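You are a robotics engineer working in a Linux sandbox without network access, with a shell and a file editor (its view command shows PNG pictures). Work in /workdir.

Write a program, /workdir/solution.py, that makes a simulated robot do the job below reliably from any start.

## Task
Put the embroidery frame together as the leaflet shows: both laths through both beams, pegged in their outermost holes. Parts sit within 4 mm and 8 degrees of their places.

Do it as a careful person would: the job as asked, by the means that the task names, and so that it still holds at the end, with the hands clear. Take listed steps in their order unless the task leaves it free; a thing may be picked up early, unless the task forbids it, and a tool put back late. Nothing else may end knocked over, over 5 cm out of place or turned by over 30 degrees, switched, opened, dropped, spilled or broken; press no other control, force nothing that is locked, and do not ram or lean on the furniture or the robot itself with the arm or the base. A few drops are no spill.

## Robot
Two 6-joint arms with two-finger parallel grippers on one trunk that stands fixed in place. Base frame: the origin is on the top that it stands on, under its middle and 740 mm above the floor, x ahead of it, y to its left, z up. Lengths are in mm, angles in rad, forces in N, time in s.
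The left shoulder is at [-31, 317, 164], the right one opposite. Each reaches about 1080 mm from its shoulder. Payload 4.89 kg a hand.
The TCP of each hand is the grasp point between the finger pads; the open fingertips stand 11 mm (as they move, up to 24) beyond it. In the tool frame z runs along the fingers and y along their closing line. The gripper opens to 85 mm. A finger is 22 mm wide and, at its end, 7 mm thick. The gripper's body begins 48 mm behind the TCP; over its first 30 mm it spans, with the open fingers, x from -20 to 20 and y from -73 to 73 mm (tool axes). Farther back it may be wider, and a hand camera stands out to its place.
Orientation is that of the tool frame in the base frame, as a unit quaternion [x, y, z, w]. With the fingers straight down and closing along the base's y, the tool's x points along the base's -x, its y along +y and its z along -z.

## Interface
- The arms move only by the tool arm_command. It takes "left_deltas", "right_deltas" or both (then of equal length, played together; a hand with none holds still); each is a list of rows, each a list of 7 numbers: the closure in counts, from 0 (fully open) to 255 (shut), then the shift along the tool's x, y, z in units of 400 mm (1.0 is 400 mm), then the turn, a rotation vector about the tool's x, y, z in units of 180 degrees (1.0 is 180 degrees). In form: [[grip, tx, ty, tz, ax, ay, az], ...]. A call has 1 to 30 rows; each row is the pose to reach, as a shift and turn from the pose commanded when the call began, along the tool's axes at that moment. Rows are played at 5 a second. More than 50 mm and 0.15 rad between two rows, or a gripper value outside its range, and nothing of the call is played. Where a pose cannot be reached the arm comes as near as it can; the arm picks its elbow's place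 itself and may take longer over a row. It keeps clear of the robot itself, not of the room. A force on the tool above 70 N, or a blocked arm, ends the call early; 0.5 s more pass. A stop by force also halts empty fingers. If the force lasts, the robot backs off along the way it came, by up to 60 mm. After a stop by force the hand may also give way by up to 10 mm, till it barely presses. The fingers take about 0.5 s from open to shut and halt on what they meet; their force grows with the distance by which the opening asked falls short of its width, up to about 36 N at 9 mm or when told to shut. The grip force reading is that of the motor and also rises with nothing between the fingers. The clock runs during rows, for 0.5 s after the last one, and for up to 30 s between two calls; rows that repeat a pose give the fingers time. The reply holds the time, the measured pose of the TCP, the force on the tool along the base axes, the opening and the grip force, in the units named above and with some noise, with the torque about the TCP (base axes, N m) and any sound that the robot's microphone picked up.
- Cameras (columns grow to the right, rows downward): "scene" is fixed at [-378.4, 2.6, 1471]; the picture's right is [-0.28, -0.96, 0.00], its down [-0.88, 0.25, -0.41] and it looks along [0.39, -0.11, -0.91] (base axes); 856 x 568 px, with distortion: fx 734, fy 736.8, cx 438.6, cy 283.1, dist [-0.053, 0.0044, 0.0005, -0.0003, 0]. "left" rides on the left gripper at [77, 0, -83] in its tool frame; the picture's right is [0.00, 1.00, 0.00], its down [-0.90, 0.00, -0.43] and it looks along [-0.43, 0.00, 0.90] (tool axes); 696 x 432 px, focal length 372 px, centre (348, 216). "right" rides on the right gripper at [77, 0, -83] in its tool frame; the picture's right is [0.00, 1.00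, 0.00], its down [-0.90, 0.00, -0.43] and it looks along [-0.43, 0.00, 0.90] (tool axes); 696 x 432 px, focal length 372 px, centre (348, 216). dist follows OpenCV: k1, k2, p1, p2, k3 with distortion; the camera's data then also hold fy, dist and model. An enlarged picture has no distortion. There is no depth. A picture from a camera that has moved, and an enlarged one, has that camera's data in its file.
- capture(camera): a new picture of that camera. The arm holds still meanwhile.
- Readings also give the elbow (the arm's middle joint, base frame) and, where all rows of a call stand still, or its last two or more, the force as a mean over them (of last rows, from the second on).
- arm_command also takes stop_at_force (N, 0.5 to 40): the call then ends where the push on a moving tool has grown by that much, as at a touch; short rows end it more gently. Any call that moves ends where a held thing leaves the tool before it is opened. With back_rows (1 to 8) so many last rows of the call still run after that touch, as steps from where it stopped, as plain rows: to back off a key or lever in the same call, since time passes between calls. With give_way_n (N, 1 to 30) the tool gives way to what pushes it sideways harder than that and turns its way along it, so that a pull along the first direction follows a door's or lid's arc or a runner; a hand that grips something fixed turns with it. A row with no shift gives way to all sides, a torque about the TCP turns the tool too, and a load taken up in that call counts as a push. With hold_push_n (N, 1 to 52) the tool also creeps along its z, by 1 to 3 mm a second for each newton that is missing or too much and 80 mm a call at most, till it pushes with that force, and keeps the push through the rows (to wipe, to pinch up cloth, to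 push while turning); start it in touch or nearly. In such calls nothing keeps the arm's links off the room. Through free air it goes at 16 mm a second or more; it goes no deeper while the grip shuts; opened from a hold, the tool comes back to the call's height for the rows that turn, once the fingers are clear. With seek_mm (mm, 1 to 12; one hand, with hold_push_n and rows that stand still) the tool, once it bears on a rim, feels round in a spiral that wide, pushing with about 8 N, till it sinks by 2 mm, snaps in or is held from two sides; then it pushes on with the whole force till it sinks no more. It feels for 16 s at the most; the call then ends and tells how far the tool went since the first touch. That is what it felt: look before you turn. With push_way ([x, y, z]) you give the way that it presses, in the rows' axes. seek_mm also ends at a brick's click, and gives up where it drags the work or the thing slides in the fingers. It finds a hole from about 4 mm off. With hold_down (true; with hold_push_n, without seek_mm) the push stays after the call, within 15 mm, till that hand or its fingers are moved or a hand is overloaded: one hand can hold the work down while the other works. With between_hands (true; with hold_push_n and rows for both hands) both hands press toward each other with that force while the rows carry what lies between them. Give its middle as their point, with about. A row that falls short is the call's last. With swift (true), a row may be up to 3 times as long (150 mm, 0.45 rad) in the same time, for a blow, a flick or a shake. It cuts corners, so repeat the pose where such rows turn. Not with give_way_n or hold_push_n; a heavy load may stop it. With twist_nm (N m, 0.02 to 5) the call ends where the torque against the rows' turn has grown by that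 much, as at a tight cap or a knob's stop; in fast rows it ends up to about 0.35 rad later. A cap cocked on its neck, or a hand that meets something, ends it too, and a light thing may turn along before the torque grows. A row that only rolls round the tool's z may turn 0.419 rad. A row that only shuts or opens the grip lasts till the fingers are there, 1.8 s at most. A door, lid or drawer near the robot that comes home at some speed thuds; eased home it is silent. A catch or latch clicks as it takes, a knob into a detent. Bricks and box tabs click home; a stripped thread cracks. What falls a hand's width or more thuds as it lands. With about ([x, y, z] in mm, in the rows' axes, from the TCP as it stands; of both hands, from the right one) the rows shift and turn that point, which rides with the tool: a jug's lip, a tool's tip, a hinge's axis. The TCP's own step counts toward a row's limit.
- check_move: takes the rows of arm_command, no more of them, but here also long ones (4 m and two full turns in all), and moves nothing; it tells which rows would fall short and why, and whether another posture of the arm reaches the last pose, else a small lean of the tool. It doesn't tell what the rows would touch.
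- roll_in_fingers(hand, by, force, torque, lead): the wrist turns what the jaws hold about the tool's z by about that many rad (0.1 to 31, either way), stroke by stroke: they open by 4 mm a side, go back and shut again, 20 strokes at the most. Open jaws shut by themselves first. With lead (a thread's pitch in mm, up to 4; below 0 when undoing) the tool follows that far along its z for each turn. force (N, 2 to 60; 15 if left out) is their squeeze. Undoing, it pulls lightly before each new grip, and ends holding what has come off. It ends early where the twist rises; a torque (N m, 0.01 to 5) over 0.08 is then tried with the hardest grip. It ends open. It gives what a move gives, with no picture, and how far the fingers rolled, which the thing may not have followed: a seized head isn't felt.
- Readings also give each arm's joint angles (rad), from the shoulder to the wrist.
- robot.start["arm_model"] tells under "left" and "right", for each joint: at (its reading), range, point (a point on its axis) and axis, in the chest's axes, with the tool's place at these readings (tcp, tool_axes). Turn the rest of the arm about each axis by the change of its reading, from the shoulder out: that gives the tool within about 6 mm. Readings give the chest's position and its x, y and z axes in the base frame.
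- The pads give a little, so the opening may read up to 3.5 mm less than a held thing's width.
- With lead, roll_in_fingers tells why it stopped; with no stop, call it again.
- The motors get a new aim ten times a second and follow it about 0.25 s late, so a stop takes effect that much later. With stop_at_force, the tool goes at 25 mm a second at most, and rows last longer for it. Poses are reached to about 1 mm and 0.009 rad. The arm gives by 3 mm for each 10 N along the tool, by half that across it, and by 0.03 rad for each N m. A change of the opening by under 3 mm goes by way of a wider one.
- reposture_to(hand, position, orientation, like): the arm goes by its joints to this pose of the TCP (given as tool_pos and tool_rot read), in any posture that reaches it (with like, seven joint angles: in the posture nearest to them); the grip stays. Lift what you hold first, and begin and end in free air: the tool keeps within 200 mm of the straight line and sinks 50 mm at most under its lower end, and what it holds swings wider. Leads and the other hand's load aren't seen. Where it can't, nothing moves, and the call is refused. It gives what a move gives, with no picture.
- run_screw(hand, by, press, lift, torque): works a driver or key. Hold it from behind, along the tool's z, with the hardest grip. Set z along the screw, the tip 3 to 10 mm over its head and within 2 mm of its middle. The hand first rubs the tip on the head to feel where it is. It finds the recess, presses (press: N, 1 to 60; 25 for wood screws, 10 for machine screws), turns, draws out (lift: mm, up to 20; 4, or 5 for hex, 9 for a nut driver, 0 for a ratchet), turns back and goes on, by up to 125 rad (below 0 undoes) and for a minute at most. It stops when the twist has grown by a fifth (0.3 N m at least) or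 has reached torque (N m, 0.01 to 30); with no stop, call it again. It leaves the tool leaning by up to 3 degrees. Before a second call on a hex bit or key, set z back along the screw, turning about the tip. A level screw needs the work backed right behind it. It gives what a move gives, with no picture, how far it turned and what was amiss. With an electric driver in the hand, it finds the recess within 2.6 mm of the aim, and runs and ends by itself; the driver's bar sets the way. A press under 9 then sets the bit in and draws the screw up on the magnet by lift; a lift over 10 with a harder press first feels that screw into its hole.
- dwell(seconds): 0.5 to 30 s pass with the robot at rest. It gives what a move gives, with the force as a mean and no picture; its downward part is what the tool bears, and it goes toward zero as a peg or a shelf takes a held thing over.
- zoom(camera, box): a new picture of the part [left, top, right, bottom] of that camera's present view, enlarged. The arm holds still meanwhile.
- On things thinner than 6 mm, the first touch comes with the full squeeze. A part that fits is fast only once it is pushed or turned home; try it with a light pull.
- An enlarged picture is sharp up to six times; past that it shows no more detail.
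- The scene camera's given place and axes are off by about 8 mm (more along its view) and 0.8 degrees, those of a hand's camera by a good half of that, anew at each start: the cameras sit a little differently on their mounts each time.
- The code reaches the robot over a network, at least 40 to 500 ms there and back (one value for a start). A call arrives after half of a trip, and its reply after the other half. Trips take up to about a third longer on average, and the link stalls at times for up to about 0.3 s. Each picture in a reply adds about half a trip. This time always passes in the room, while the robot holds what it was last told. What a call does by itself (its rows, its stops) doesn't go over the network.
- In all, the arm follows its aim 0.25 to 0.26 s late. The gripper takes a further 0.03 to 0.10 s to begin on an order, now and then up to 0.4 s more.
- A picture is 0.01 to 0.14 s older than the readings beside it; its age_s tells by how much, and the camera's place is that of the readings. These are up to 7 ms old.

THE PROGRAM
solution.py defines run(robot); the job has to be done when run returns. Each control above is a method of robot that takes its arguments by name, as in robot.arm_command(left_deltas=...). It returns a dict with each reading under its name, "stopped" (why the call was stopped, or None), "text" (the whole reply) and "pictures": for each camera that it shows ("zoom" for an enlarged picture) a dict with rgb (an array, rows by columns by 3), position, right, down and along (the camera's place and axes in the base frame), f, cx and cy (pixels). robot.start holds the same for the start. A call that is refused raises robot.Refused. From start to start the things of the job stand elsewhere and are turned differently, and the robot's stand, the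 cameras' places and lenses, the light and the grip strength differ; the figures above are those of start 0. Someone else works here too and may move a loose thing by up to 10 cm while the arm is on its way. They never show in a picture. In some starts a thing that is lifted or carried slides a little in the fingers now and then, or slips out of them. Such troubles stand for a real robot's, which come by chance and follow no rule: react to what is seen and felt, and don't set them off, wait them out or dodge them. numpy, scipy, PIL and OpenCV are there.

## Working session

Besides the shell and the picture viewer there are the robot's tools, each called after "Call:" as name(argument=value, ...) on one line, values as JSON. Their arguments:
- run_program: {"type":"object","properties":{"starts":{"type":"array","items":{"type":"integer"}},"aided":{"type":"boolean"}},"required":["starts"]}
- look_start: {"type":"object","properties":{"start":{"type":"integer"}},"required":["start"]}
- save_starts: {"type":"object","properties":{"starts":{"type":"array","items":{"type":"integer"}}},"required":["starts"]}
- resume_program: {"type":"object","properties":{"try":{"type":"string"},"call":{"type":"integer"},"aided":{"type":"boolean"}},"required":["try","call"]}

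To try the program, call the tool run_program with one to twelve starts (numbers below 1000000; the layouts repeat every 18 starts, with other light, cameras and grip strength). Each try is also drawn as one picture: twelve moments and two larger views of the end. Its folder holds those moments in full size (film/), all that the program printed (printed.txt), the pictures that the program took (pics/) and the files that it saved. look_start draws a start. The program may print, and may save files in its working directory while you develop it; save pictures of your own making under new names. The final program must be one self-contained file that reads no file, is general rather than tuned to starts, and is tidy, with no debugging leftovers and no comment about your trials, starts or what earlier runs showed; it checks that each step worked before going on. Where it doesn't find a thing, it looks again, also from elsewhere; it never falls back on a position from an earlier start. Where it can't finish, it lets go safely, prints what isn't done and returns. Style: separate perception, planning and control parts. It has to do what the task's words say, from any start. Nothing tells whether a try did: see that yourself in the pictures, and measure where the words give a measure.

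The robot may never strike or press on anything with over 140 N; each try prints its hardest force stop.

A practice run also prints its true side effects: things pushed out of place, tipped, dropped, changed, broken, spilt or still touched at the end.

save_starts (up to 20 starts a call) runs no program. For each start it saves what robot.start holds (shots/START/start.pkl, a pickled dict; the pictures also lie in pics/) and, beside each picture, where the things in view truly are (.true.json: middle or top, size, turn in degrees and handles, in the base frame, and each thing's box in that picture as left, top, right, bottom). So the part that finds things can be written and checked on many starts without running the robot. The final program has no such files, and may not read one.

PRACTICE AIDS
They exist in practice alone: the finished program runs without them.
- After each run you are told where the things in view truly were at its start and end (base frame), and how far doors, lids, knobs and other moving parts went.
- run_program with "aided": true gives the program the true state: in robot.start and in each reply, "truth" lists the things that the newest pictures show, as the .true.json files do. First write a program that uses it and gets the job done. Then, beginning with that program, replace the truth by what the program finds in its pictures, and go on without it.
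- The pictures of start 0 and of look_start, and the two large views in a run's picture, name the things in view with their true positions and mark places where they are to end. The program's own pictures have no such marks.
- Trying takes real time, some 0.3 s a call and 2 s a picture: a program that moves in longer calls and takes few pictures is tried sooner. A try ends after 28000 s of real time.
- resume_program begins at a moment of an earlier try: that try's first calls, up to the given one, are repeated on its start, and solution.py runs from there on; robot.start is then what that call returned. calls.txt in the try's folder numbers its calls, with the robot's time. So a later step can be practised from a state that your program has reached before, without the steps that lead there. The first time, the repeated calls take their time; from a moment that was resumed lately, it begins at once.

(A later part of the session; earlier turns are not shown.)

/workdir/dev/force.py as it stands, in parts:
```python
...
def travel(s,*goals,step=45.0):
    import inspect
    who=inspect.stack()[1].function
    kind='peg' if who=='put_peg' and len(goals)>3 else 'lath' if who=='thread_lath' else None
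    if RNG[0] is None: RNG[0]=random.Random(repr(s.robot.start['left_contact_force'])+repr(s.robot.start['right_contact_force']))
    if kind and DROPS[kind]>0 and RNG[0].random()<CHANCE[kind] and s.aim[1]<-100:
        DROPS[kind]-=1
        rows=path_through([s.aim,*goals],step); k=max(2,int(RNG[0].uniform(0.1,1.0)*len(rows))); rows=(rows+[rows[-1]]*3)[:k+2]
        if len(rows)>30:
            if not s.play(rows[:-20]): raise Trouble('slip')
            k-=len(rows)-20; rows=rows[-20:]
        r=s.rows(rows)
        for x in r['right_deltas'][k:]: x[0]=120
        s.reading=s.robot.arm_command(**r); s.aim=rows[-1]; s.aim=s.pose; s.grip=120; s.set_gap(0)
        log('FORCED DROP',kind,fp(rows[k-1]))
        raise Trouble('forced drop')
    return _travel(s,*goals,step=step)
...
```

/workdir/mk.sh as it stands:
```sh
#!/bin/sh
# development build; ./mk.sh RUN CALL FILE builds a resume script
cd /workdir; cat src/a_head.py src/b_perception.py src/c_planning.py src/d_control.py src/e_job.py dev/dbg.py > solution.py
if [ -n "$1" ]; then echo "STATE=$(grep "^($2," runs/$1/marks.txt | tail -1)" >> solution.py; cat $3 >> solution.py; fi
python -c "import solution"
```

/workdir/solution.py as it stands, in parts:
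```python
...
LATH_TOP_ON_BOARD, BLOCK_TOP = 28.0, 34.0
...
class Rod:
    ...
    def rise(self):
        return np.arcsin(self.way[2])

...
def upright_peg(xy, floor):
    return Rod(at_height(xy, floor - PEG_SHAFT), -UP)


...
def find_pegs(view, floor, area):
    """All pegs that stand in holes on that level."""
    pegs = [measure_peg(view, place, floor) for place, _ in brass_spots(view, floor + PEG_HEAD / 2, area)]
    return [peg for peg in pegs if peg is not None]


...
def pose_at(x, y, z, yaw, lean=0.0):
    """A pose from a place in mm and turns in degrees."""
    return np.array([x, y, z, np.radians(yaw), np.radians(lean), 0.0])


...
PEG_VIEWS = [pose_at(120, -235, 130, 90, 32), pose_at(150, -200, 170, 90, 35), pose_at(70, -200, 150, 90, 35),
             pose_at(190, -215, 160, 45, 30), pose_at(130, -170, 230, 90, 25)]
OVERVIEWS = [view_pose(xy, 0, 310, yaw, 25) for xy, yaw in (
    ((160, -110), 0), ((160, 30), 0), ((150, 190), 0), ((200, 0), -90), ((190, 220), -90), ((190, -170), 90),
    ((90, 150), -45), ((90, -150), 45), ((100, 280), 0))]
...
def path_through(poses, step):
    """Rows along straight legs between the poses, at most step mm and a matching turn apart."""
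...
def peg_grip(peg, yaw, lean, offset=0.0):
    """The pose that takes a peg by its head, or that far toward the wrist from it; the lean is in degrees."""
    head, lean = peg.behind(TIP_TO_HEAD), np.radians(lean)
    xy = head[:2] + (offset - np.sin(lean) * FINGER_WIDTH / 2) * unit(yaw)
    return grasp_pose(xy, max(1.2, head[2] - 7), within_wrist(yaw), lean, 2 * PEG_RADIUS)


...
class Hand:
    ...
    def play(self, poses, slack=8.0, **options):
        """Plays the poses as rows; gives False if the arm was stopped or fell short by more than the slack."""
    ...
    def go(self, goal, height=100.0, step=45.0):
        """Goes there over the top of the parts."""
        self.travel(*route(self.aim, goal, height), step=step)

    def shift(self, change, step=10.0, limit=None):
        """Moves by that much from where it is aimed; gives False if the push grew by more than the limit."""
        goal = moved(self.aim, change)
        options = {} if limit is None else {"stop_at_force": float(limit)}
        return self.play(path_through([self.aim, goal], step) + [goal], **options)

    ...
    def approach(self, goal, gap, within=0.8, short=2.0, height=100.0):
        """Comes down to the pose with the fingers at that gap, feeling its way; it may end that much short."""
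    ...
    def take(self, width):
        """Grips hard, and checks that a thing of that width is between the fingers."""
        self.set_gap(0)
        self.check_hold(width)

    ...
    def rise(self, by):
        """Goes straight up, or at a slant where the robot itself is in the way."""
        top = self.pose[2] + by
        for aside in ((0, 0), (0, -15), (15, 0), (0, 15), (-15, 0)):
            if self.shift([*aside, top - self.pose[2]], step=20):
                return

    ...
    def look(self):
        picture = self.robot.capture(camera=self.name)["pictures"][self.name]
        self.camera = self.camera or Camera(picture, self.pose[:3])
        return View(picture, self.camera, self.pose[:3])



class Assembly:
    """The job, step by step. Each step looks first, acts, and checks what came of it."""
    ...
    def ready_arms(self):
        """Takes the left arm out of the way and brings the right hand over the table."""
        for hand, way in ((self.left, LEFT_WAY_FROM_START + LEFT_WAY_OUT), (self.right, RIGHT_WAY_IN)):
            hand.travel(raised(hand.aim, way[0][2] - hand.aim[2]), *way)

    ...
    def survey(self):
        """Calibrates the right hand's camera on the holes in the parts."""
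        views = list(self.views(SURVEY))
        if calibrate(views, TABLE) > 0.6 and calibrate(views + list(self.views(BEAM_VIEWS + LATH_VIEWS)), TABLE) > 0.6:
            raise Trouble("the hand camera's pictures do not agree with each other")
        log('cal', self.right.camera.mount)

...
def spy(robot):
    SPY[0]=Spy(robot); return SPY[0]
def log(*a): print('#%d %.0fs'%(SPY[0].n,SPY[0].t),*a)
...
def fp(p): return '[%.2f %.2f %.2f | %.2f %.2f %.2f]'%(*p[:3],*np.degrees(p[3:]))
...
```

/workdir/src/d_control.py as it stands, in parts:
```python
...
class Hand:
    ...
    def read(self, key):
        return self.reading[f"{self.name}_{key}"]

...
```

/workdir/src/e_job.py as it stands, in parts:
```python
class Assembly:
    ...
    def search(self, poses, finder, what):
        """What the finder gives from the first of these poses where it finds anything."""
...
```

View /workdir/dev/m1.png

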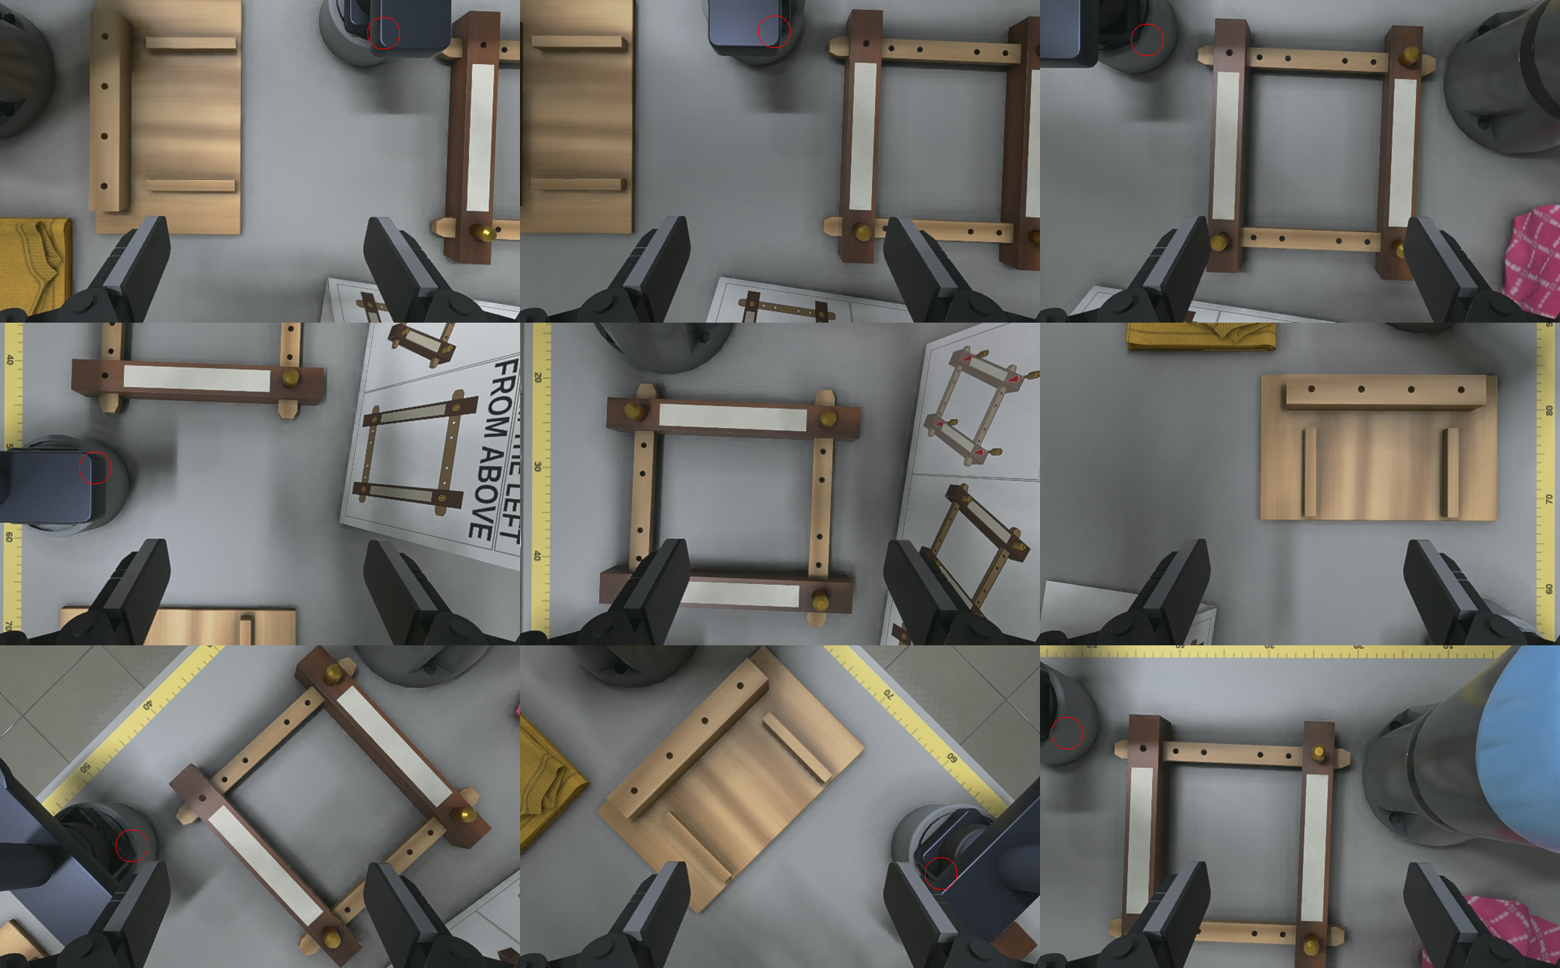

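View /workdir/runs/049_start19/film/10_751s.png

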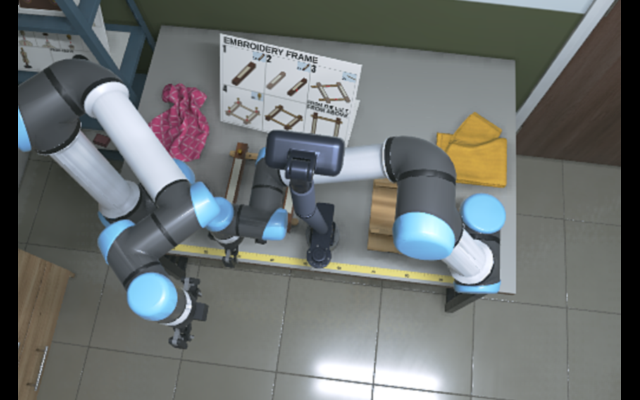

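```bash
cd /workdir; for d in runs/049_*; do echo "$d: $(grep '^Trouble' $d/printed.txt | cut -c10-75 | uniq -c | tr -s ' ' | tr '\n' ';')"; done; python - <<'E'
import re,glob
for f in sorted(glob.glob('/workdir/runs/04[3-9]_*/printed.txt')):
    L=open(f).read().split('\n')
    for i,l in enumerate(L):
        nat='held thing left' in l and 'STOP' in l
        if nat or 'FORCED DROP peg' in l:
            p=re.search(r'\[(.*?)\]',l).group(1)
            nxt=[x for x in L[i+1:i+14] if re.search(r'<[-\d]+ [-\d]+ ([0-9]|1[0-9]|2[0-2]|2[5-9]|3[3-9]) y[-\d]+ t(?!0>|1>)\d+>',x)]
            r=re.findall(r'<[-\d]+ [-\d]+ \d+ y[-\d]+ t(?!0>|1>|2>)\d+>',nxt[min(1,len(nxt)-1)]) if nxt else ''
            print(f.split('/')[3],'nat' if nat else 'frc',p,r)
E
```

```text
runs/049_start10: 
runs/049_start13:  1 stopped in row 30 (right hand): the held thing left the tool; the ;
runs/049_start15:  1 the right hand met something on its way down;
runs/049_start18: 
runs/049_start19:  1 the right fingers are 0 mm apart, not 32 mm; 1 stopped in row 11 (right hand): the held thing left the tool; the ; 4 cannot find the missing peg;
runs/049_start22: 
runs/049_start23:  1 the right fingers are 0 mm apart, not 20 mm; 5 cannot find the lath in its slot;
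runs/049_start25:  1 the right fingers are 0 mm apart, not 32 mm;
runs/049_start27: 
runs/049_start29:  1 stopped in row 26 (right hand): the held thing left the tool; the ;
runs/049_start6:  6 cannot find the lath in its slot;
runs/049_start8: 
044_start0 nat 181.00 73.50 93.30 | -90.50 29.51 0.30 ['<115 -10 22 y-57 t180>']
046_start2 frc 165.00 -15.93 95.68 | -56.66 29.78 -0.02 ['<185 65 8 y-22 t90>']
046_start2 frc 183.31 -175.77 103.28 | 90.00 29.96 0.00 ['<89 -232 16 y-164 t90>']
046_start3 frc 165.00 -36.67 95.18 | -30.00 30.07 0.00 ['<170 -9 8 y-31 t90>']
046_start3 frc 181.80 -242.51 103.06 | 90.00 30.17 0.00 ['<126 -222 16 y165 t90>']
046_start3 frc 94.38 -240.21 104.15 | 104.98 29.99 0.02 ['<114 -218 16 y-29 t90>']
047_start2 nat 181.50 -185.80 94.90 | -90.03 -35.05 0.16 ['<167 -144 16 y177 t90>']
047_start2 nat 166.40 -148.10 99.60 | 75.78 -0.11 0.23 ['<196 -148 16 y-6 t90>']
047_start2 nat 164.40 -91.80 95.10 | -24.85 -4.92 -0.03 ['<214 -15 8 y151 t90>']
047_start2 nat 164.90 -41.90 95.10 | 65.11 36.46 0.38 ['<164 13 8 y2 t90>']
047_start2 nat 208.70 -266.70 92.20 | 89.79 30.08 0.14 ['<133 2 22 y152 t180>']
048_start9 nat 131.20 50.10 75.90 | -78.08 27.76 0.48 []
049_start13 nat 164.70 -7.10 96.00 | -68.00 29.99 0.10 ['<159 -2 8 y-13 t90>']
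049_start19 nat 165.50 -122.10 94.80 | 83.26 30.31 0.06 ['<15 20 8 y130 t90>']
049_start23 nat 71.20 -154.20 76.60 | -2.14 28.13 0.06 []
049_start29 nat 164.50 -42.60 93.30 | -22.38 30.54 0.49 ['<214 -13 8 y-45 t90>']
049_start29 nat 166.00 -30.00 74.90 | -74.47 -0.60 0.41 ['<167 -39 8 y-166 t90>']
```

```bash
cd /workdir; cat > dev/rolltest.py <<'E'

import random
def run(robot):
    robot=spy(robot); job=Assembly(robot); job.ready_arms(); job.survey(); hand=job.right
    rng=random.Random(repr(robot.start['left_contact_force'])+repr(robot.start['right_contact_force']))
    def pegs():
        T=robot.truth; T=T['things'] if isinstance(T,dict) else T
        return [np.array(t['centre']) for t in T if 'peg' in t['name']]
    for n in range(4):
        try:
            block=job.search(PEG_VIEWS[:2],lambda v: find_pegs(v,BLOCK_TOP,(-20,260,-290,-250)),'pegs')
            peg=upright_peg(max(block,key=lambda p:p[0]),BLOCK_TOP)
            hand.approach(peg_grip(peg,np.pi/2,30),30); hand.take(15); hand.shift([0,0,32],step=6)
        except Trouble as e:
            continue
        low=(n+int(rng.random()*2))%2
        z=66 if low else 95
        a=hand.aim.copy(); a[2]=95
        way=[a,pose_at(160,-115,88 if low else 95,90,30),pose_at(150,-95,z,75,30),pose_at(150,10,z,-90,30)]
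        first=len(path_through([hand.aim,*way[:3]],30))
        rows=path_through([hand.aim,*way],30); k=rng.randint(first-1,len(rows)-3); rows=rows[:k+2]
        if len(rows)>30:
            hand.play(rows[:-20]); k-=len(rows)-20; rows=rows[-20:]
        r=hand.rows(rows)
        for x in r['right_deltas'][k:]: x[0]=120
        before=pegs()
        hand.reading=robot.arm_command(**r); hand.aim=rows[-1]; hand.aim=hand.pose; hand.grip=120
        hand.rise(120); robot.dwell(seconds=4); hand.go(OVERVIEWS[1]); hand.look()
        after=[p for p in pegs() if p[1]>-255 and all(np.linalg.norm(p-q)>4 for q in before)]
        d=[round(float(np.linalg.norm(p[:2]-rows[k][:2]))) for p in after]
        log('ROLL','low' if low else 'high',d,fp(rows[k]),after)
E
./mk.sh; cat dev/rolltest.py >> solution.py
```

```text
(no output)
```

Call:
run_program(starts=[8,10,18,22,25,27,1,3,12,14,16,17], aided=true)

```text
start 8: the program ran to its end; ended at 146 s after 72 calls; force stops 0; side effects: none; picture: runs/050_start8/film.png
truly, at the start (base frame, mm): frame beam middle [158.0, 124.0, 13.0], turned -66.0 degrees; frame beam middle [143.0, 268.0, 13.0], turned -83.0 degrees; frame lath middle [108.0, -160.0, 24.0], turned -90.0 degrees; frame lath middle [108.0, -212.0, 24.0], turned -90.0 degrees; brass peg middle [33.0, -270.0, 32.0], turned 90.0 degrees; brass peg middle [83.0, -270.0, 32.0], turned 90.0 degrees; brass peg middle [133.0, -270.0, 32.0], turned 90.0 degrees; brass peg middle [183.0, -270.0, 32.0], turned 90.0 degrees; yellow t-shirt middle [322.0, -444.0, 9.0], its own corners (two of the hem, then the upper outer ends) [[388.0, -323.0, 2.0], [381.0, -324.0, 16.0], [459.0, -425.0, 9.0], [468.0, -435.0, 10.0]], the middle of its top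 edge [226.0, -347.0, 23.0], 32% lying open; frame leaflet middle [470.0, 152.0, 133.0], turned -96.0 degrees
truly, at the end (base frame, mm): frame beam middle [158.0, 124.0, 13.0], turned -66.0 degrees; frame beam middle [143.0, 268.0, 13.0], turned -83.0 degrees; frame lath middle [108.0, -160.0, 24.0], turned -90.0 degrees; frame lath middle [108.0, -212.0, 24.0], turned -90.0 degrees; brass peg middle [173.0, 11.0, 8.0], turned -135.0 degrees; brass peg middle [84.0, -11.0, 8.0], turned 164.0 degrees; brass peg middle [157.0, -61.0, 7.0], turned -25.0 degrees; brass peg middle [131.0, 57.0, 8.0], turned 109.0 degrees; frame leaflet middle [470.0, 152.0, 133.0], turned -96.0 degrees; lath board middle [108.0, -215.0, 17.0], turned -90.0 degrees

start 10: the program ran to its end; ended at 140 s after 67 calls; force stops 0; side effects: none; picture: runs/050_start10/film.png
truly, at the start (base frame, mm): frame beam middle [114.0, 134.0, 13.0], turned -86.0 degrees; frame beam middle [135.0, 301.0, 13.0], turned -88.0 degrees; frame lath middle [108.0, -160.0, 24.0], turned -90.0 degrees; frame lath middle [108.0, -212.0, 24.0], turned -90.0 degrees; brass peg middle [33.0, -270.0, 32.0], turned 90.0 degrees; brass peg middle [83.0, -270.0, 32.0], turned 90.0 degrees; brass peg middle [133.0, -270.0, 32.0], turned 90.0 degrees; brass peg middle [183.0, -270.0, 32.0], turned 90.0 degrees; frame leaflet middle [409.0, 105.0, 133.0], turned -89.0 degrees; yellow t-shirt middle [322.0, -444.0, 9.0], its own corners (two of the hem, then the upper outer ends) [[388.0, -323.0, 2.0], [381.0, -325.0, 16.0], [459.0, -425.0, 9.0], [468.0, -435.0, 10.0]], the middle of its top edge [226.0, -347.0, 23.0], 32% lying open
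truly, at the end (base frame, mm): frame beam middle [114.0, 134.0, 13.0], turned -86.0 degrees; frame beam middle [135.0, 301.0, 13.0], turned -88.0 degrees; frame lath middle [108.0, -160.0, 24.0], turned -90.0 degrees; frame lath middle [108.0, -212.0, 24.0], turned -90.0 degrees; brass peg middle [196.0, 23.0, 8.0], turned 57.0 degrees; brass peg middle [204.0, 40.0, 8.0], turned -113.0 degrees; brass peg middle [135.0, -10.0, 22.0], turned 0.0 degrees; brass peg middle [134.0, -90.0, 8.0], turned 35.0 degrees; frame leaflet middle [409.0, 105.0, 133.0], turned -89.0 degrees; lath board middle [108.0, -215.0, 17.0], turned -90.0 degrees

start 18: the program ran to its end; ended at 151 s after 71 calls; force stops 0; side effects: none; picture: runs/050_start18/film.png
truly, at the start (base frame, mm): frame beam middle [139.0, 130.0, 13.0], turned -72.0 degrees; frame beam middle [66.0, 289.0, 13.0], turned -81.0 degrees; frame lath middle [108.0, -160.0, 24.0], turned -90.0 degrees; frame lath middle [108.0, -212.0, 24.0], turned -90.0 degrees; brass peg middle [33.0, -270.0, 32.0], turned 90.0 degrees; brass peg middle [83.0, -270.0, 32.0], turned 90.0 degrees; brass peg middle [133.0, -270.0, 32.0], turned 90.0 degrees; brass peg middle [183.0, -270.0, 32.0], turned 90.0 degrees; frame leaflet middle [403.0, -11.0, 133.0], turned -83.0 degrees; yellow t-shirt middle [322.0, -444.0, 9.0], its own corners (two of the hem, then the upper outer ends) [[388.0, -323.0, 2.0], [381.0, -324.0, 16.0], [459.0, -425.0, 9.0], [468.0, -435.0, 10.0]], the middle of its top edge [226.0, -347.0, 23.0], 32% lying open; lath board middle [108.0, -215.0, 17.0], turned -90.0 degrees
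truly, at the end (base frame, mm): frame beam middle [139.0, 130.0, 13.0], turned -72.0 degrees; frame beam middle [66.0, 289.0, 13.0], turned -81.0 degrees; frame lath middle [108.0, -160.0, 24.0], turned -90.0 degrees; frame lath middle [108.0, -212.0, 24.0], turned -90.0 degrees; brass peg middle [-58.0, -36.0, 8.0], turned -15.0 degrees; brass peg middle [180.0, -71.0, 8.0], turned -1.0 degrees; brass peg middle [202.0, 44.0, 8.0], turned -46.0 degrees; brass peg middle [180.0, 56.0, 8.0], turned -22.0 degrees; frame leaflet middle [403.0, -11.0, 133.0], turned -83.0 degrees; lath board middle [108.0, -215.0, 17.0], turned -90.0 degrees

start 22: the program ran to its end; ended at 148 s after 75 calls; force stops 0; side effects: none; picture: runs/050_start22/film.png
truly, at the start (base frame, mm): frame beam middle [101.0, 155.0, 13.0], turned -89.0 degrees; frame lath middle [106.0, -161.0, 24.0], turned -90.0 degrees; frame lath middle [106.0, -213.0, 24.0], turned -90.0 degrees; brass peg middle [30.0, -271.0, 32.0], turned 90.0 degrees; brass peg middle [80.0, -271.0, 32.0], turned 90.0 degrees; brass peg middle [130.0, -271.0, 32.0], turned 90.0 degrees; brass peg middle [180.0, -271.0, 32.0], turned 90.0 degrees; frame leaflet middle [443.0, 65.0, 133.0], turned -72.0 degrees; yellow t-shirt middle [322.0, -444.0, 9.0], its own corners (two of the hem, then the upper outer ends) [[388.0, -323.0, 2.0], [381.0, -324.0, 16.0], [459.0, -425.0, 9.0], [468.0, -435.0, 10.0]], the middle of its top edge [226.0, -347.0, 23.0], 32% lying open
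truly, at the end (base frame, mm): frame beam middle [101.0, 155.0, 13.0], turned -89.0 degrees; frame beam middle [127.0, 297.0, 13.0], turned -92.0 degrees; frame lath middle [106.0, -161.0, 24.0], turned -90.0 degrees; frame lath middle [106.0, -213.0, 24.0], turned -90.0 degrees; brass peg middle [153.0, 3.0, 8.0], turned -22.0 degrees; brass peg middle [129.0, -53.0, 22.0], turned -30.0 degrees; brass peg middle [167.0, -22.0, 8.0], turned 26.0 degrees; brass peg middle [142.0, -42.0, 8.0], turned 9.0 degrees; frame leaflet middle [443.0, 65.0, 133.0], turned -72.0 degrees; lath board middle [106.0, -216.0, 17.0], turned -90.0 degrees

start 25: the program ran to its end; ended at 141 s after 68 calls; force stops 0; side effects: none; picture: runs/050_start25/film.png
truly, at the start (base frame, mm): frame beam middle [124.0, 145.0, 13.0], turned -95.0 degrees; frame beam middle [92.0, 297.0, 13.0], turned -87.0 degrees; frame lath middle [132.0, -162.0, 24.0], turned -91.0 degrees; frame lath middle [131.0, -214.0, 24.0], turned -91.0 degrees; brass peg middle [56.0, -271.0, 32.0], turned 89.0 degrees; brass peg middle [106.0, -272.0, 32.0], turned 89.0 degrees; brass peg middle [156.0, -272.0, 32.0], turned 89.0 degrees; brass peg middle [206.0, -273.0, 32.0], turned 89.0 degrees; frame leaflet middle [389.0, -23.0, 133.0], turned -90.0 degrees; yellow t-shirt middle [322.0, -444.0, 9.0], its own corners (two of the hem, then the upper outer ends) [[388.0, -323.0, 2.0], [381.0, -324.0, 16.0], [459.0, -425.0, 9.0], [468.0, -435.0, 10.0]], the middle of its top edge [226.0, -347.0, 23.0], 32% lying open; lath board middle [131.0, -217.0, 17.0], turned -91.0 degrees
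truly, at the end (base frame, mm): frame beam middle [124.0, 145.0, 13.0], turned -95.0 degrees; frame beam middle [92.0, 297.0, 13.0], turned -87.0 degrees; frame lath middle [132.0, -162.0, 24.0], turned -91.0 degrees; frame lath middle [132.0, -214.0, 24.0], turned -91.0 degrees; brass peg middle [170.0, -80.0, 8.0], turned -173.0 degrees; brass peg middle [149.0, -47.0, 22.0], turned -42.0 degrees; brass peg middle [113.0, 37.0, 8.0], turned 21.0 degrees; brass peg middle [146.0, 25.0, 22.0], turned 29.0 degrees; frame leaflet middle [389.0, -23.0, 133.0], turned -90.0 degrees; lath board middle [132.0, -217.0, 17.0], turned -91.0 degrees

start 27: the program ran to its end; ended at 173 s after 74 calls; force stops 0; side effects: none; picture: runs/050_start27/film.png
truly, at the start (base frame, mm): frame beam middle [99.0, 138.0, 13.0], turned -95.0 degrees; frame beam middle [92.0, 261.0, 13.0], turned -63.0 degrees; frame lath middle [108.0, -161.0, 24.0], turned -92.0 degrees; frame lath middle [106.0, -213.0, 24.0], turned -92.0 degrees; brass peg middle [29.0, -268.0, 32.0], turned 88.0 degrees; brass peg middle [79.0, -270.0, 32.0], turned 88.0 degrees; brass peg middle [129.0, -271.0, 32.0], turned 88.0 degrees; brass peg middle [179.0, -273.0, 32.0], turned 88.0 degrees; frame leaflet middle [408.0, 32.0, 133.0], turned -90.0 degrees; yellow t-shirt middle [322.0, -444.0, 9.0], its own corners (two of the hem, then the upper outer ends) [[388.0, -323.0, 2.0], [381.0, -324.0, 16.0], [459.0, -425.0, 9.0], [468.0, -435.0, 10.0]], the middle of its top edge [226.0, -347.0, 23.0], 32% lying open; lath board middle [106.0, -216.0, 17.0], turned -92.0 degrees
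truly, at the end (base frame, mm): frame beam middle [99.0, 138.0, 13.0], turned -95.0 degrees; frame beam middle [92.0, 261.0, 13.0], turned -63.0 degrees; frame lath middle [108.0, -161.0, 24.0], turned -92.0 degrees; frame lath middle [106.0, -213.0, 24.0], turned -92.0 degrees; brass peg middle [157.0, -37.0, 22.0], turned -74.0 degrees; brass peg middle [108.0, -28.0, 8.0], turned 26.0 degrees; brass peg middle [142.0, 27.0, 8.0], turned 2.0 degrees; brass peg middle [156.0, -1.0, 22.0], turned -28.0 degrees; frame leaflet middle [408.0, 32.0, 133.0], turned -90.0 degrees; lath board middle [106.0, -216.0, 17.0], turned -92.0 degrees

start 1: the program ran to its end; ended at 162 s after 78 calls; force stops 0; side effects: none; picture: runs/050_start1/film.png
truly, at the start (base frame, mm): frame beam middle [82.0, 149.0, 13.0], turned -111.0 degrees; frame beam middle [127.0, 298.0, 13.0], turned -89.0 degrees; frame lath middle [108.0, -160.0, 24.0], turned -90.0 degrees; frame lath middle [108.0, -212.0, 24.0], turned -90.0 degrees; brass peg middle [33.0, -270.0, 32.0], turned 90.0 degrees; brass peg middle [83.0, -270.0, 32.0], turned 90.0 degrees; brass peg middle [133.0, -270.0, 32.0], turned 90.0 degrees; brass peg middle [183.0, -270.0, 32.0], turned 90.0 degrees; frame leaflet middle [410.0, 156.0, 133.0], turned -98.0 degrees; yellow t-shirt middle [322.0, -444.0, 9.0], its own corners (two of the hem, then the upper outer ends) [[388.0, -323.0, 2.0], [381.0, -324.0, 16.0], [459.0, -425.0, 9.0], [468.0, -435.0, 10.0]], the middle of its top edge [226.0, -347.0, 23.0], 32% lying open
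truly, at the end (base frame, mm): frame beam middle [82.0, 149.0, 13.0], turned -111.0 degrees; frame beam middle [127.0, 298.0, 13.0], turned -89.0 degrees; frame lath middle [108.0, -160.0, 24.0], turned -90.0 degrees; frame lath middle [108.0, -212.0, 24.0], turned -90.0 degrees; brass peg middle [149.0, -3.0, 8.0], turned -14.0 degrees; brass peg middle [149.0, -56.0, 7.0], turned -9.0 degrees; brass peg middle [208.0, 51.0, 8.0], turned -50.0 degrees; brass peg middle [119.0, -52.0, 22.0], turned 8.0 degrees; frame leaflet middle [410.0, 156.0, 133.0], turned -98.0 degrees; lath board middle [107.0, -215.0, 17.0], turned -90.0 degrees

start 3: the program ran to its end; ended at 182 s after 71 calls; force stops 0; side effects: none; picture: runs/050_start3/film.png
truly, at the start (base frame, mm): frame beam middle [96.0, 140.0, 13.0], turned -68.0 degrees; frame beam middle [62.0, 275.0, 13.0], turned -72.0 degrees; frame lath middle [109.0, -160.0, 24.0], turned -91.0 degrees; frame lath middle [108.0, -212.0, 24.0], turned -91.0 degrees; brass peg middle [32.0, -269.0, 32.0], turned 89.0 degrees; brass peg middle [82.0, -269.0, 32.0], turned 89.0 degrees; brass peg middle [132.0, -270.0, 32.0], turned 89.0 degrees; brass peg middle [182.0, -271.0, 32.0], turned 89.0 degrees; frame leaflet middle [429.0, 2.0, 133.0], turned -87.0 degrees; yellow t-shirt middle [322.0, -444.0, 9.0], its own corners (two of the hem, then the upper outer ends) [[388.0, -323.0, 2.0], [381.0, -325.0, 16.0], [459.0, -425.0, 9.0], [468.0, -435.0, 10.0]], the middle of its top edge [226.0, -347.0, 23.0], 32% lying open; lath board middle [108.0, -215.0, 17.0], turned -91.0 degrees
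truly, at the end (base frame, mm): frame beam middle [96.0, 140.0, 13.0], turned -68.0 degrees; frame beam middle [62.0, 275.0, 13.0], turned -72.0 degrees; frame lath middle [108.0, -160.0, 24.0], turned -91.0 degrees; frame lath middle [107.0, -212.0, 24.0], turned -91.0 degrees; brass peg middle [-38.0, -37.0, 8.0], turned 3.0 degrees; brass peg middle [157.0, 5.0, 8.0], turned -24.0 degrees; frame leaflet middle [429.0, 2.0, 133.0], turned -87.0 degrees; lath board middle [107.0, -215.0, 17.0], turned -91.0 degrees

start 12: the program ran to its end; ended at 153 s after 74 calls; force stops 0; side effects: none; picture: runs/050_start12/film.png
truly, at the start (base frame, mm): frame beam middle [84.0, 143.0, 13.0], turned -107.0 degrees; frame beam middle [92.0, 285.0, 13.0], turned -72.0 degrees; frame lath middle [110.0, -158.0, 24.0], turned -90.0 degrees; frame lath middle [109.0, -210.0, 24.0], turned -90.0 degrees; brass peg middle [34.0, -268.0, 32.0], turned 90.0 degrees; brass peg middle [84.0, -268.0, 32.0], turned 90.0 degrees; brass peg middle [134.0, -268.0, 32.0], turned 90.0 degrees; brass peg middle [184.0, -269.0, 32.0], turned 90.0 degrees; frame leaflet middle [416.0, 102.0, 133.0], turned -103.0 degrees; yellow t-shirt middle [322.0, -444.0, 9.0], its own corners (two of the hem, then the upper outer ends) [[388.0, -323.0, 2.0], [381.0, -324.0, 16.0], [459.0, -425.0, 9.0], [468.0, -435.0, 10.0]], the middle of its top edge [226.0, -347.0, 23.0], 32% lying open
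truly, at the end (base frame, mm): frame beam middle [84.0, 143.0, 13.0], turned -107.0 degrees; frame beam middle [92.0, 285.0, 13.0], turned -72.0 degrees; frame lath middle [110.0, -158.0, 24.0], turned -90.0 degrees; frame lath middle [109.0, -210.0, 24.0], turned -90.0 degrees; brass peg middle [165.0, -17.0, 13.0], turned -121.0 degrees; brass peg middle [149.0, -24.0, 8.0], turned -9.0 degrees; brass peg middle [137.0, -58.0, 8.0], turned 30.0 degrees; brass peg middle [178.0, 24.0, 22.0], turned -23.0 degrees; frame leaflet middle [416.0, 102.0, 133.0], turned -103.0 degrees; lath board middle [109.0, -213.0, 17.0], turned -90.0 degrees

start 14: the program ran to its end; ended at 156 s after 74 calls; force stops 0; side effects: none; picture: runs/050_start14/film.png
truly, at the start (base frame, mm): frame beam middle [84.0, 112.0, 13.0], turned -100.0 degrees; frame beam middle [94.0, 272.0, 13.0], turned -68.0 degrees; frame lath middle [108.0, -160.0, 24.0], turned -90.0 degrees; frame lath middle [108.0, -212.0, 24.0], turned -90.0 degrees; brass peg middle [33.0, -270.0, 32.0], turned 90.0 degrees; brass peg middle [83.0, -270.0, 32.0], turned 90.0 degrees; brass peg middle [133.0, -270.0, 32.0], turned 90.0 degrees; brass peg middle [183.0, -270.0, 32.0], turned 90.0 degrees; frame leaflet middle [429.0, 34.0, 133.0], turned -100.0 degrees; yellow t-shirt middle [322.0, -444.0, 9.0], its own corners (two of the hem, then the upper outer ends) [[388.0, -323.0, 2.0], [381.0, -324.0, 16.0], [459.0, -425.0, 9.0], [468.0, -435.0, 10.0]], the middle of its top edge [226.0, -347.0, 23.0], 32% lying open
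truly, at the end (base frame, mm): frame beam middle [84.0, 112.0, 13.0], turned -100.0 degrees; frame beam middle [94.0, 272.0, 13.0], turned -68.0 degrees; frame lath middle [108.0, -160.0, 24.0], turned -90.0 degrees; frame lath middle [108.0, -212.0, 24.0], turned -90.0 degrees; brass peg middle [33.0, -270.0, 32.0], turned 90.0 degrees; brass peg middle [157.0, 18.0, 8.0], turned -11.0 degrees; brass peg middle [136.0, -76.0, 8.0], turned 29.0 degrees; brass peg middle [127.0, -91.0, 8.0], turned 57.0 degrees; frame leaflet middle [429.0, 34.0, 133.0], turned -100.0 degrees; lath board middle [108.0, -215.0, 17.0], turned -90.0 degrees

start 16: the program ran to its end; ended at 146 s after 70 calls; force stops 0; side effects: none; picture: runs/050_start16/film.png
truly, at the start (base frame, mm): frame beam middle [71.0, 129.0, 13.0], turned -68.0 degrees; frame beam middle [146.0, 304.0, 13.0], turned -102.0 degrees; frame lath middle [108.0, -160.0, 24.0], turned -90.0 degrees; frame lath middle [108.0, -212.0, 24.0], turned -90.0 degrees; brass peg middle [33.0, -270.0, 32.0], turned 90.0 degrees; brass peg middle [83.0, -270.0, 32.0], turned 90.0 degrees; brass peg middle [133.0, -270.0, 32.0], turned 90.0 degrees; brass peg middle [183.0, -270.0, 32.0], turned 90.0 degrees; frame leaflet middle [457.0, 65.0, 133.0], turned -80.0 degrees; yellow t-shirt middle [322.0, -444.0, 9.0], its own corners (two of the hem, then the upper outer ends) [[388.0, -323.0, 2.0], [381.0, -324.0, 16.0], [459.0, -425.0, 9.0], [468.0, -435.0, 10.0]], the middle of its top edge [226.0, -347.0, 23.0], 32% lying open
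truly, at the end (base frame, mm): frame beam middle [71.0, 129.0, 13.0], turned -68.0 degrees; frame beam middle [146.0, 304.0, 13.0], turned -102.0 degrees; frame lath middle [108.0, -160.0, 24.0], turned -90.0 degrees; frame lath middle [108.0, -212.0, 24.0], turned -90.0 degrees; brass peg middle [67.0, -10.0, 8.0], turned 17.0 degrees; brass peg middle [170.0, -94.0, 8.0], turned 122.0 degrees; brass peg middle [158.0, -27.0, 22.0], turned -64.0 degrees; brass peg middle [161.0, 28.0, 22.0], turned -9.0 degrees; frame leaflet middle [457.0, 65.0, 133.0], turned -80.0 degrees; lath board middle [108.0, -215.0, 17.0], turned -90.0 degrees

start 17: the program ran to its end; ended at 161 s after 74 calls; force stops 0; side effects: none; picture: runs/050_start17/film.png
truly, at the start (base frame, mm): frame beam middle [130.0, 141.0, 13.0], turned -113.0 degrees; frame beam middle [82.0, 291.0, 13.0], turned -80.0 degrees; frame lath middle [108.0, -160.0, 24.0], turned -90.0 degrees; frame lath middle [108.0, -212.0, 24.0], turned -90.0 degrees; brass peg middle [33.0, -270.0, 32.0], turned 90.0 degrees; brass peg middle [83.0, -270.0, 32.0], turned 90.0 degrees; brass peg middle [133.0, -270.0, 32.0], turned 90.0 degrees; brass peg middle [183.0, -270.0, 32.0], turned 90.0 degrees; frame leaflet middle [463.0, 96.0, 133.0], turned -108.0 degrees
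truly, at the end (base frame, mm): frame beam middle [130.0, 141.0, 13.0], turned -113.0 degrees; frame beam middle [82.0, 291.0, 13.0], turned -80.0 degrees; frame lath middle [108.0, -160.0, 24.0], turned -90.0 degrees; frame lath middle [108.0, -212.0, 24.0], turned -90.0 degrees; brass peg middle [135.0, -17.0, 22.0], turned -4.0 degrees; brass peg middle [95.0, 25.0, 8.0], turned 39.0 degrees; brass peg middle [192.0, 4.0, 8.0], turned 90.0 degrees; brass peg middle [152.0, -1.0, 8.0], turned -163.0 degrees; frame leaflet middle [463.0, 96.0, 133.0], turned -108.0 degrees; lath board middle [108.0, -215.0, 17.0], turned -90.0 degrees
```

```bash
cd /workdir; python - <<'E'
import re,glob,numpy as np
R={'low':[], 'high':[]}
for f in sorted(glob.glob('runs/050_*/log.txt')):
    for l in open(f):
        m=re.search(r'ROLL (\w+) \[(.*?)\] \[(.*?)\] (.*)',l)
        if m:
            d=[int(x) for x in m.group(2).split(',') if x.strip()]
            R[m.group(1)].append(max(d) if d else -1)
for k,v in R.items(): print(k,len(v),sorted(v))
E
grep ROLL runs/050_start3/log.txt runs/050_start18/log.txt | cut -c1-200; grep -h "STOP\|OFF" runs/050_*/log.txt | cut -c1-170 | head
```

```text
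low 24 [-1, 13, 14, 15, 17, 17, 17, 19, 21, 22, 23, 27, 41, 43, 46, 46, 59, 70, 70, 74, 76, 76, 114, 188]
high 24 [13, 17, 19, 20, 21, 22, 43, 43, 48, 48, 49, 49, 50, 58, 70, 72, 78, 80, 80, 83, 91, 153, 166, 214]
runs/050_start3/log.txt:#29 72s ROLL low [21] [150.00 -20.62 66.00 | -41.88 30.00 0.00] [array([153.,   0.,   8.])]
runs/050_start3/log.txt:#43 108s ROLL low [188] [150.00 -29.38 66.00 | -28.13 30.00 0.00] [array([-38., -37.,   8.])]
runs/050_start3/log.txt:#57 145s ROLL high [153] [150.00 1.25 95.00 | -76.25 30.00 0.00] [array([-1., 27.,  8.])]
runs/050_start3/log.txt:#71 181s ROLL high [144, 166, 22] [150.00 -16.25 95.00 | -48.75 30.00 0.00] [array([12., 25.,  8.]), array([-10.,  28.,   8.]), array([157.,   5.,   8.])]
runs/050_start18/log.txt:#28 62s ROLL high [78] [150.00 -16.25 95.00 | -48.75 30.00 0.00] [array([180.,  56.,   8.])]
runs/050_start18/log.txt:#43 94s ROLL low [76] [150.00 -11.88 66.00 | -55.63 30.00 0.00] [array([202.,  44.,   8.])]
runs/050_start18/log.txt:#57 122s ROLL low [13] [150.00 -86.25 66.00 | 61.25 30.00 0.00] [array([151., -73.,   8.])]
runs/050_start18/log.txt:#71 151s ROLL high [214, 34] [150.00 -86.25 95.00 | 61.25 30.00 0.00] [array([-58., -36.,   8.]), array([180., -71.,   8.])]
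#26 51s STOP right [181.90 -263.60 91.80 | 90.02 29.92 -0.09] for [182.36 -264.24 95.82 | 90.11 30.11 -0.12]  (right hand): the held thing left the tool; the commanded  [
```

```bash
cd /workdir; for d in runs/049_*; do echo "$(basename $d): $(grep ' enter ' $d/printed.txt | awk '{printf "%s %s d%.0f z%.1f | ", $4,$5,$6,$7}') in: $(grep '   in ' $d/printed.txt | wc -l) strokes: $(grep -c ' stroke ' $d/printed.txt) held: $(grep -c ' held (' $d/printed.txt) NF: $(grep -c 'NOT FOUND' $d/printed.txt)"; done; grep -B8 -A3 "^Trouble" runs/049_start15/printed.txt | sed 's/array//g; s/  */ /g' | cut -c1-210
```

```text
049_start10: 0.3 True d83 z12.6 | 0.3 True d43 z12.5 |  in: 4 strokes: 1 held: 4 NF: 0
049_start13: 0.3 True d83 z13.3 | 0.3 True d42 z13.3 |  in: 5 strokes: 2 held: 3 NF: 0
049_start15: 0.3 True d83 z13.0 | 0.3 True d42 z12.9 |  in: 4 strokes: 1 held: 8 NF: 0
049_start18: 0.3 True d83 z13.1 | 0.3 True d42 z12.5 |  in: 4 strokes: 2 held: 3 NF: 0
049_start19: 0.3 True d83 z13.9 | 0.3 True d42 z13.1 |  in: 3 strokes: 1 held: 3 NF: 0
049_start22: 0.3 True d83 z12.5 | 0.3 True d42 z13.3 |  in: 4 strokes: 1 held: 3 NF: 0
049_start23: 0.3 True d83 z13.4 | 0.3 False d37 z11.9 | 1.5 False d3 z14.3 | -0.9 True d42 z13.1 |  in: 3 strokes: 1 held: 2 NF: 15
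049_start25: 0.3 True d83 z13.4 | 0.3 True d42 z13.8 |  in: 4 strokes: 1 held: 4 NF: 1
049_start27: 0.3 True d83 z12.2 | 0.3 True d43 z12.6 |  in: 4 strokes: 1 held: 5 NF: 0
049_start29: 0.3 True d83 z12.8 | 0.3 True d43 z13.7 |  in: 5 strokes: 3 held: 4 NF: 0
049_start6: 0.3 True d83 z12.9 | 0.3 True d42 z11.8 |  in: 1 strokes: 2 held: 2 NF: 25
049_start8: 0.3 True d83 z13.0 | 0.3 True d42 z12.7 |  in: 4 strokes: 2 held: 4 NF: 0
#3 11s MARK 1
#17 31s cal [ 1.55 -1.77 9.69 -0. 0. 0. ]
#17 31s MARK 2
#19 37s pegs [([ 33.27, -270. ]), ([ 82.65, -270.1 ]), ([ 133.11, -270.01]), ([ 182.48, -269.75])] [] <33 -270 32 y90 t0> <83 -270 32 y90 t0> <133 -270 32 y90 t0> <183 -270 32 y90 t0>
#23 44s beams (106.78 120.52 -7.14d z26.0) (98.30 299.58 9.33d z26.0) rel [-30.66 176.63] <107 121 13 y-97 t0> <99 300 13 y-81 t0>
#31 54s held (107.73 121.63 -7.09d z26.0) (106.78 120.52 -7.14d z26.0)
#38 64s beams (99.25 157.16 0.18d z26.0) (98.64 299.70 9.34d z26.0) rel [ -0.17 142.53] <100 157 13 y-90 t0> <99 300 13 y-81 t0>
#57 70s STOP right [158.00 309.30 51.00 | 9.30 25.03 -0.07] for [157.64 309.30 33.51 | 9.34 25.00 -0.00] (right hand): the force on the tool changed by as much as [0.5 0.7 0.7]
Trouble: the right hand met something on its way down
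#57 70s TROUBLE <100 157 13 y-90 t0> <46 252 13 y-79 t0> <108 -160 24 y-90 t0> <108 -212 24 y-90 t0> <33 -270 32 y90 t0> <83 -270 32 y90 t0> <133 -270 32 y90 t0> <183 -270 32 y90 t0>
#61 76s pegs [([ 33.16, -270.07]), ([ 82.29, -270.27]), ([ 132.96, -270.11]), ([ 182.32, -269.99])] [] <33 -270 32 y90 t0> <83 -270 32 y90 t0> <133 -270 32 y90 t0> <183 -270 32 y90 t0>
#65 84s beams (99.14 157.05 0.22d z26.0) (45.04 251.49 11.39d z26.0) rel [-53.75 94.65] <100 157 13 y-90 t0> <46 252 13 y-79 t0>
```

```bash
cd /workdir; ls pics dev/*.png 2>/dev/null | head -40 | tr '\n' ' '; ls runs | head -12 | tr '\n' ' '; ls runs/001*/pics | head -30 | tr '\n' ' '
```

```text
dev/leaf.png dev/m1.png dev/map.png  pics: 002_start2 003_start2 004_start2 005_start2 006_start2 007_start0 007_start3 008_start1 008_start11 008_start12 008_start17 008_start4 ls: cannot access 'runs/001*/pics': No such file or directory
```

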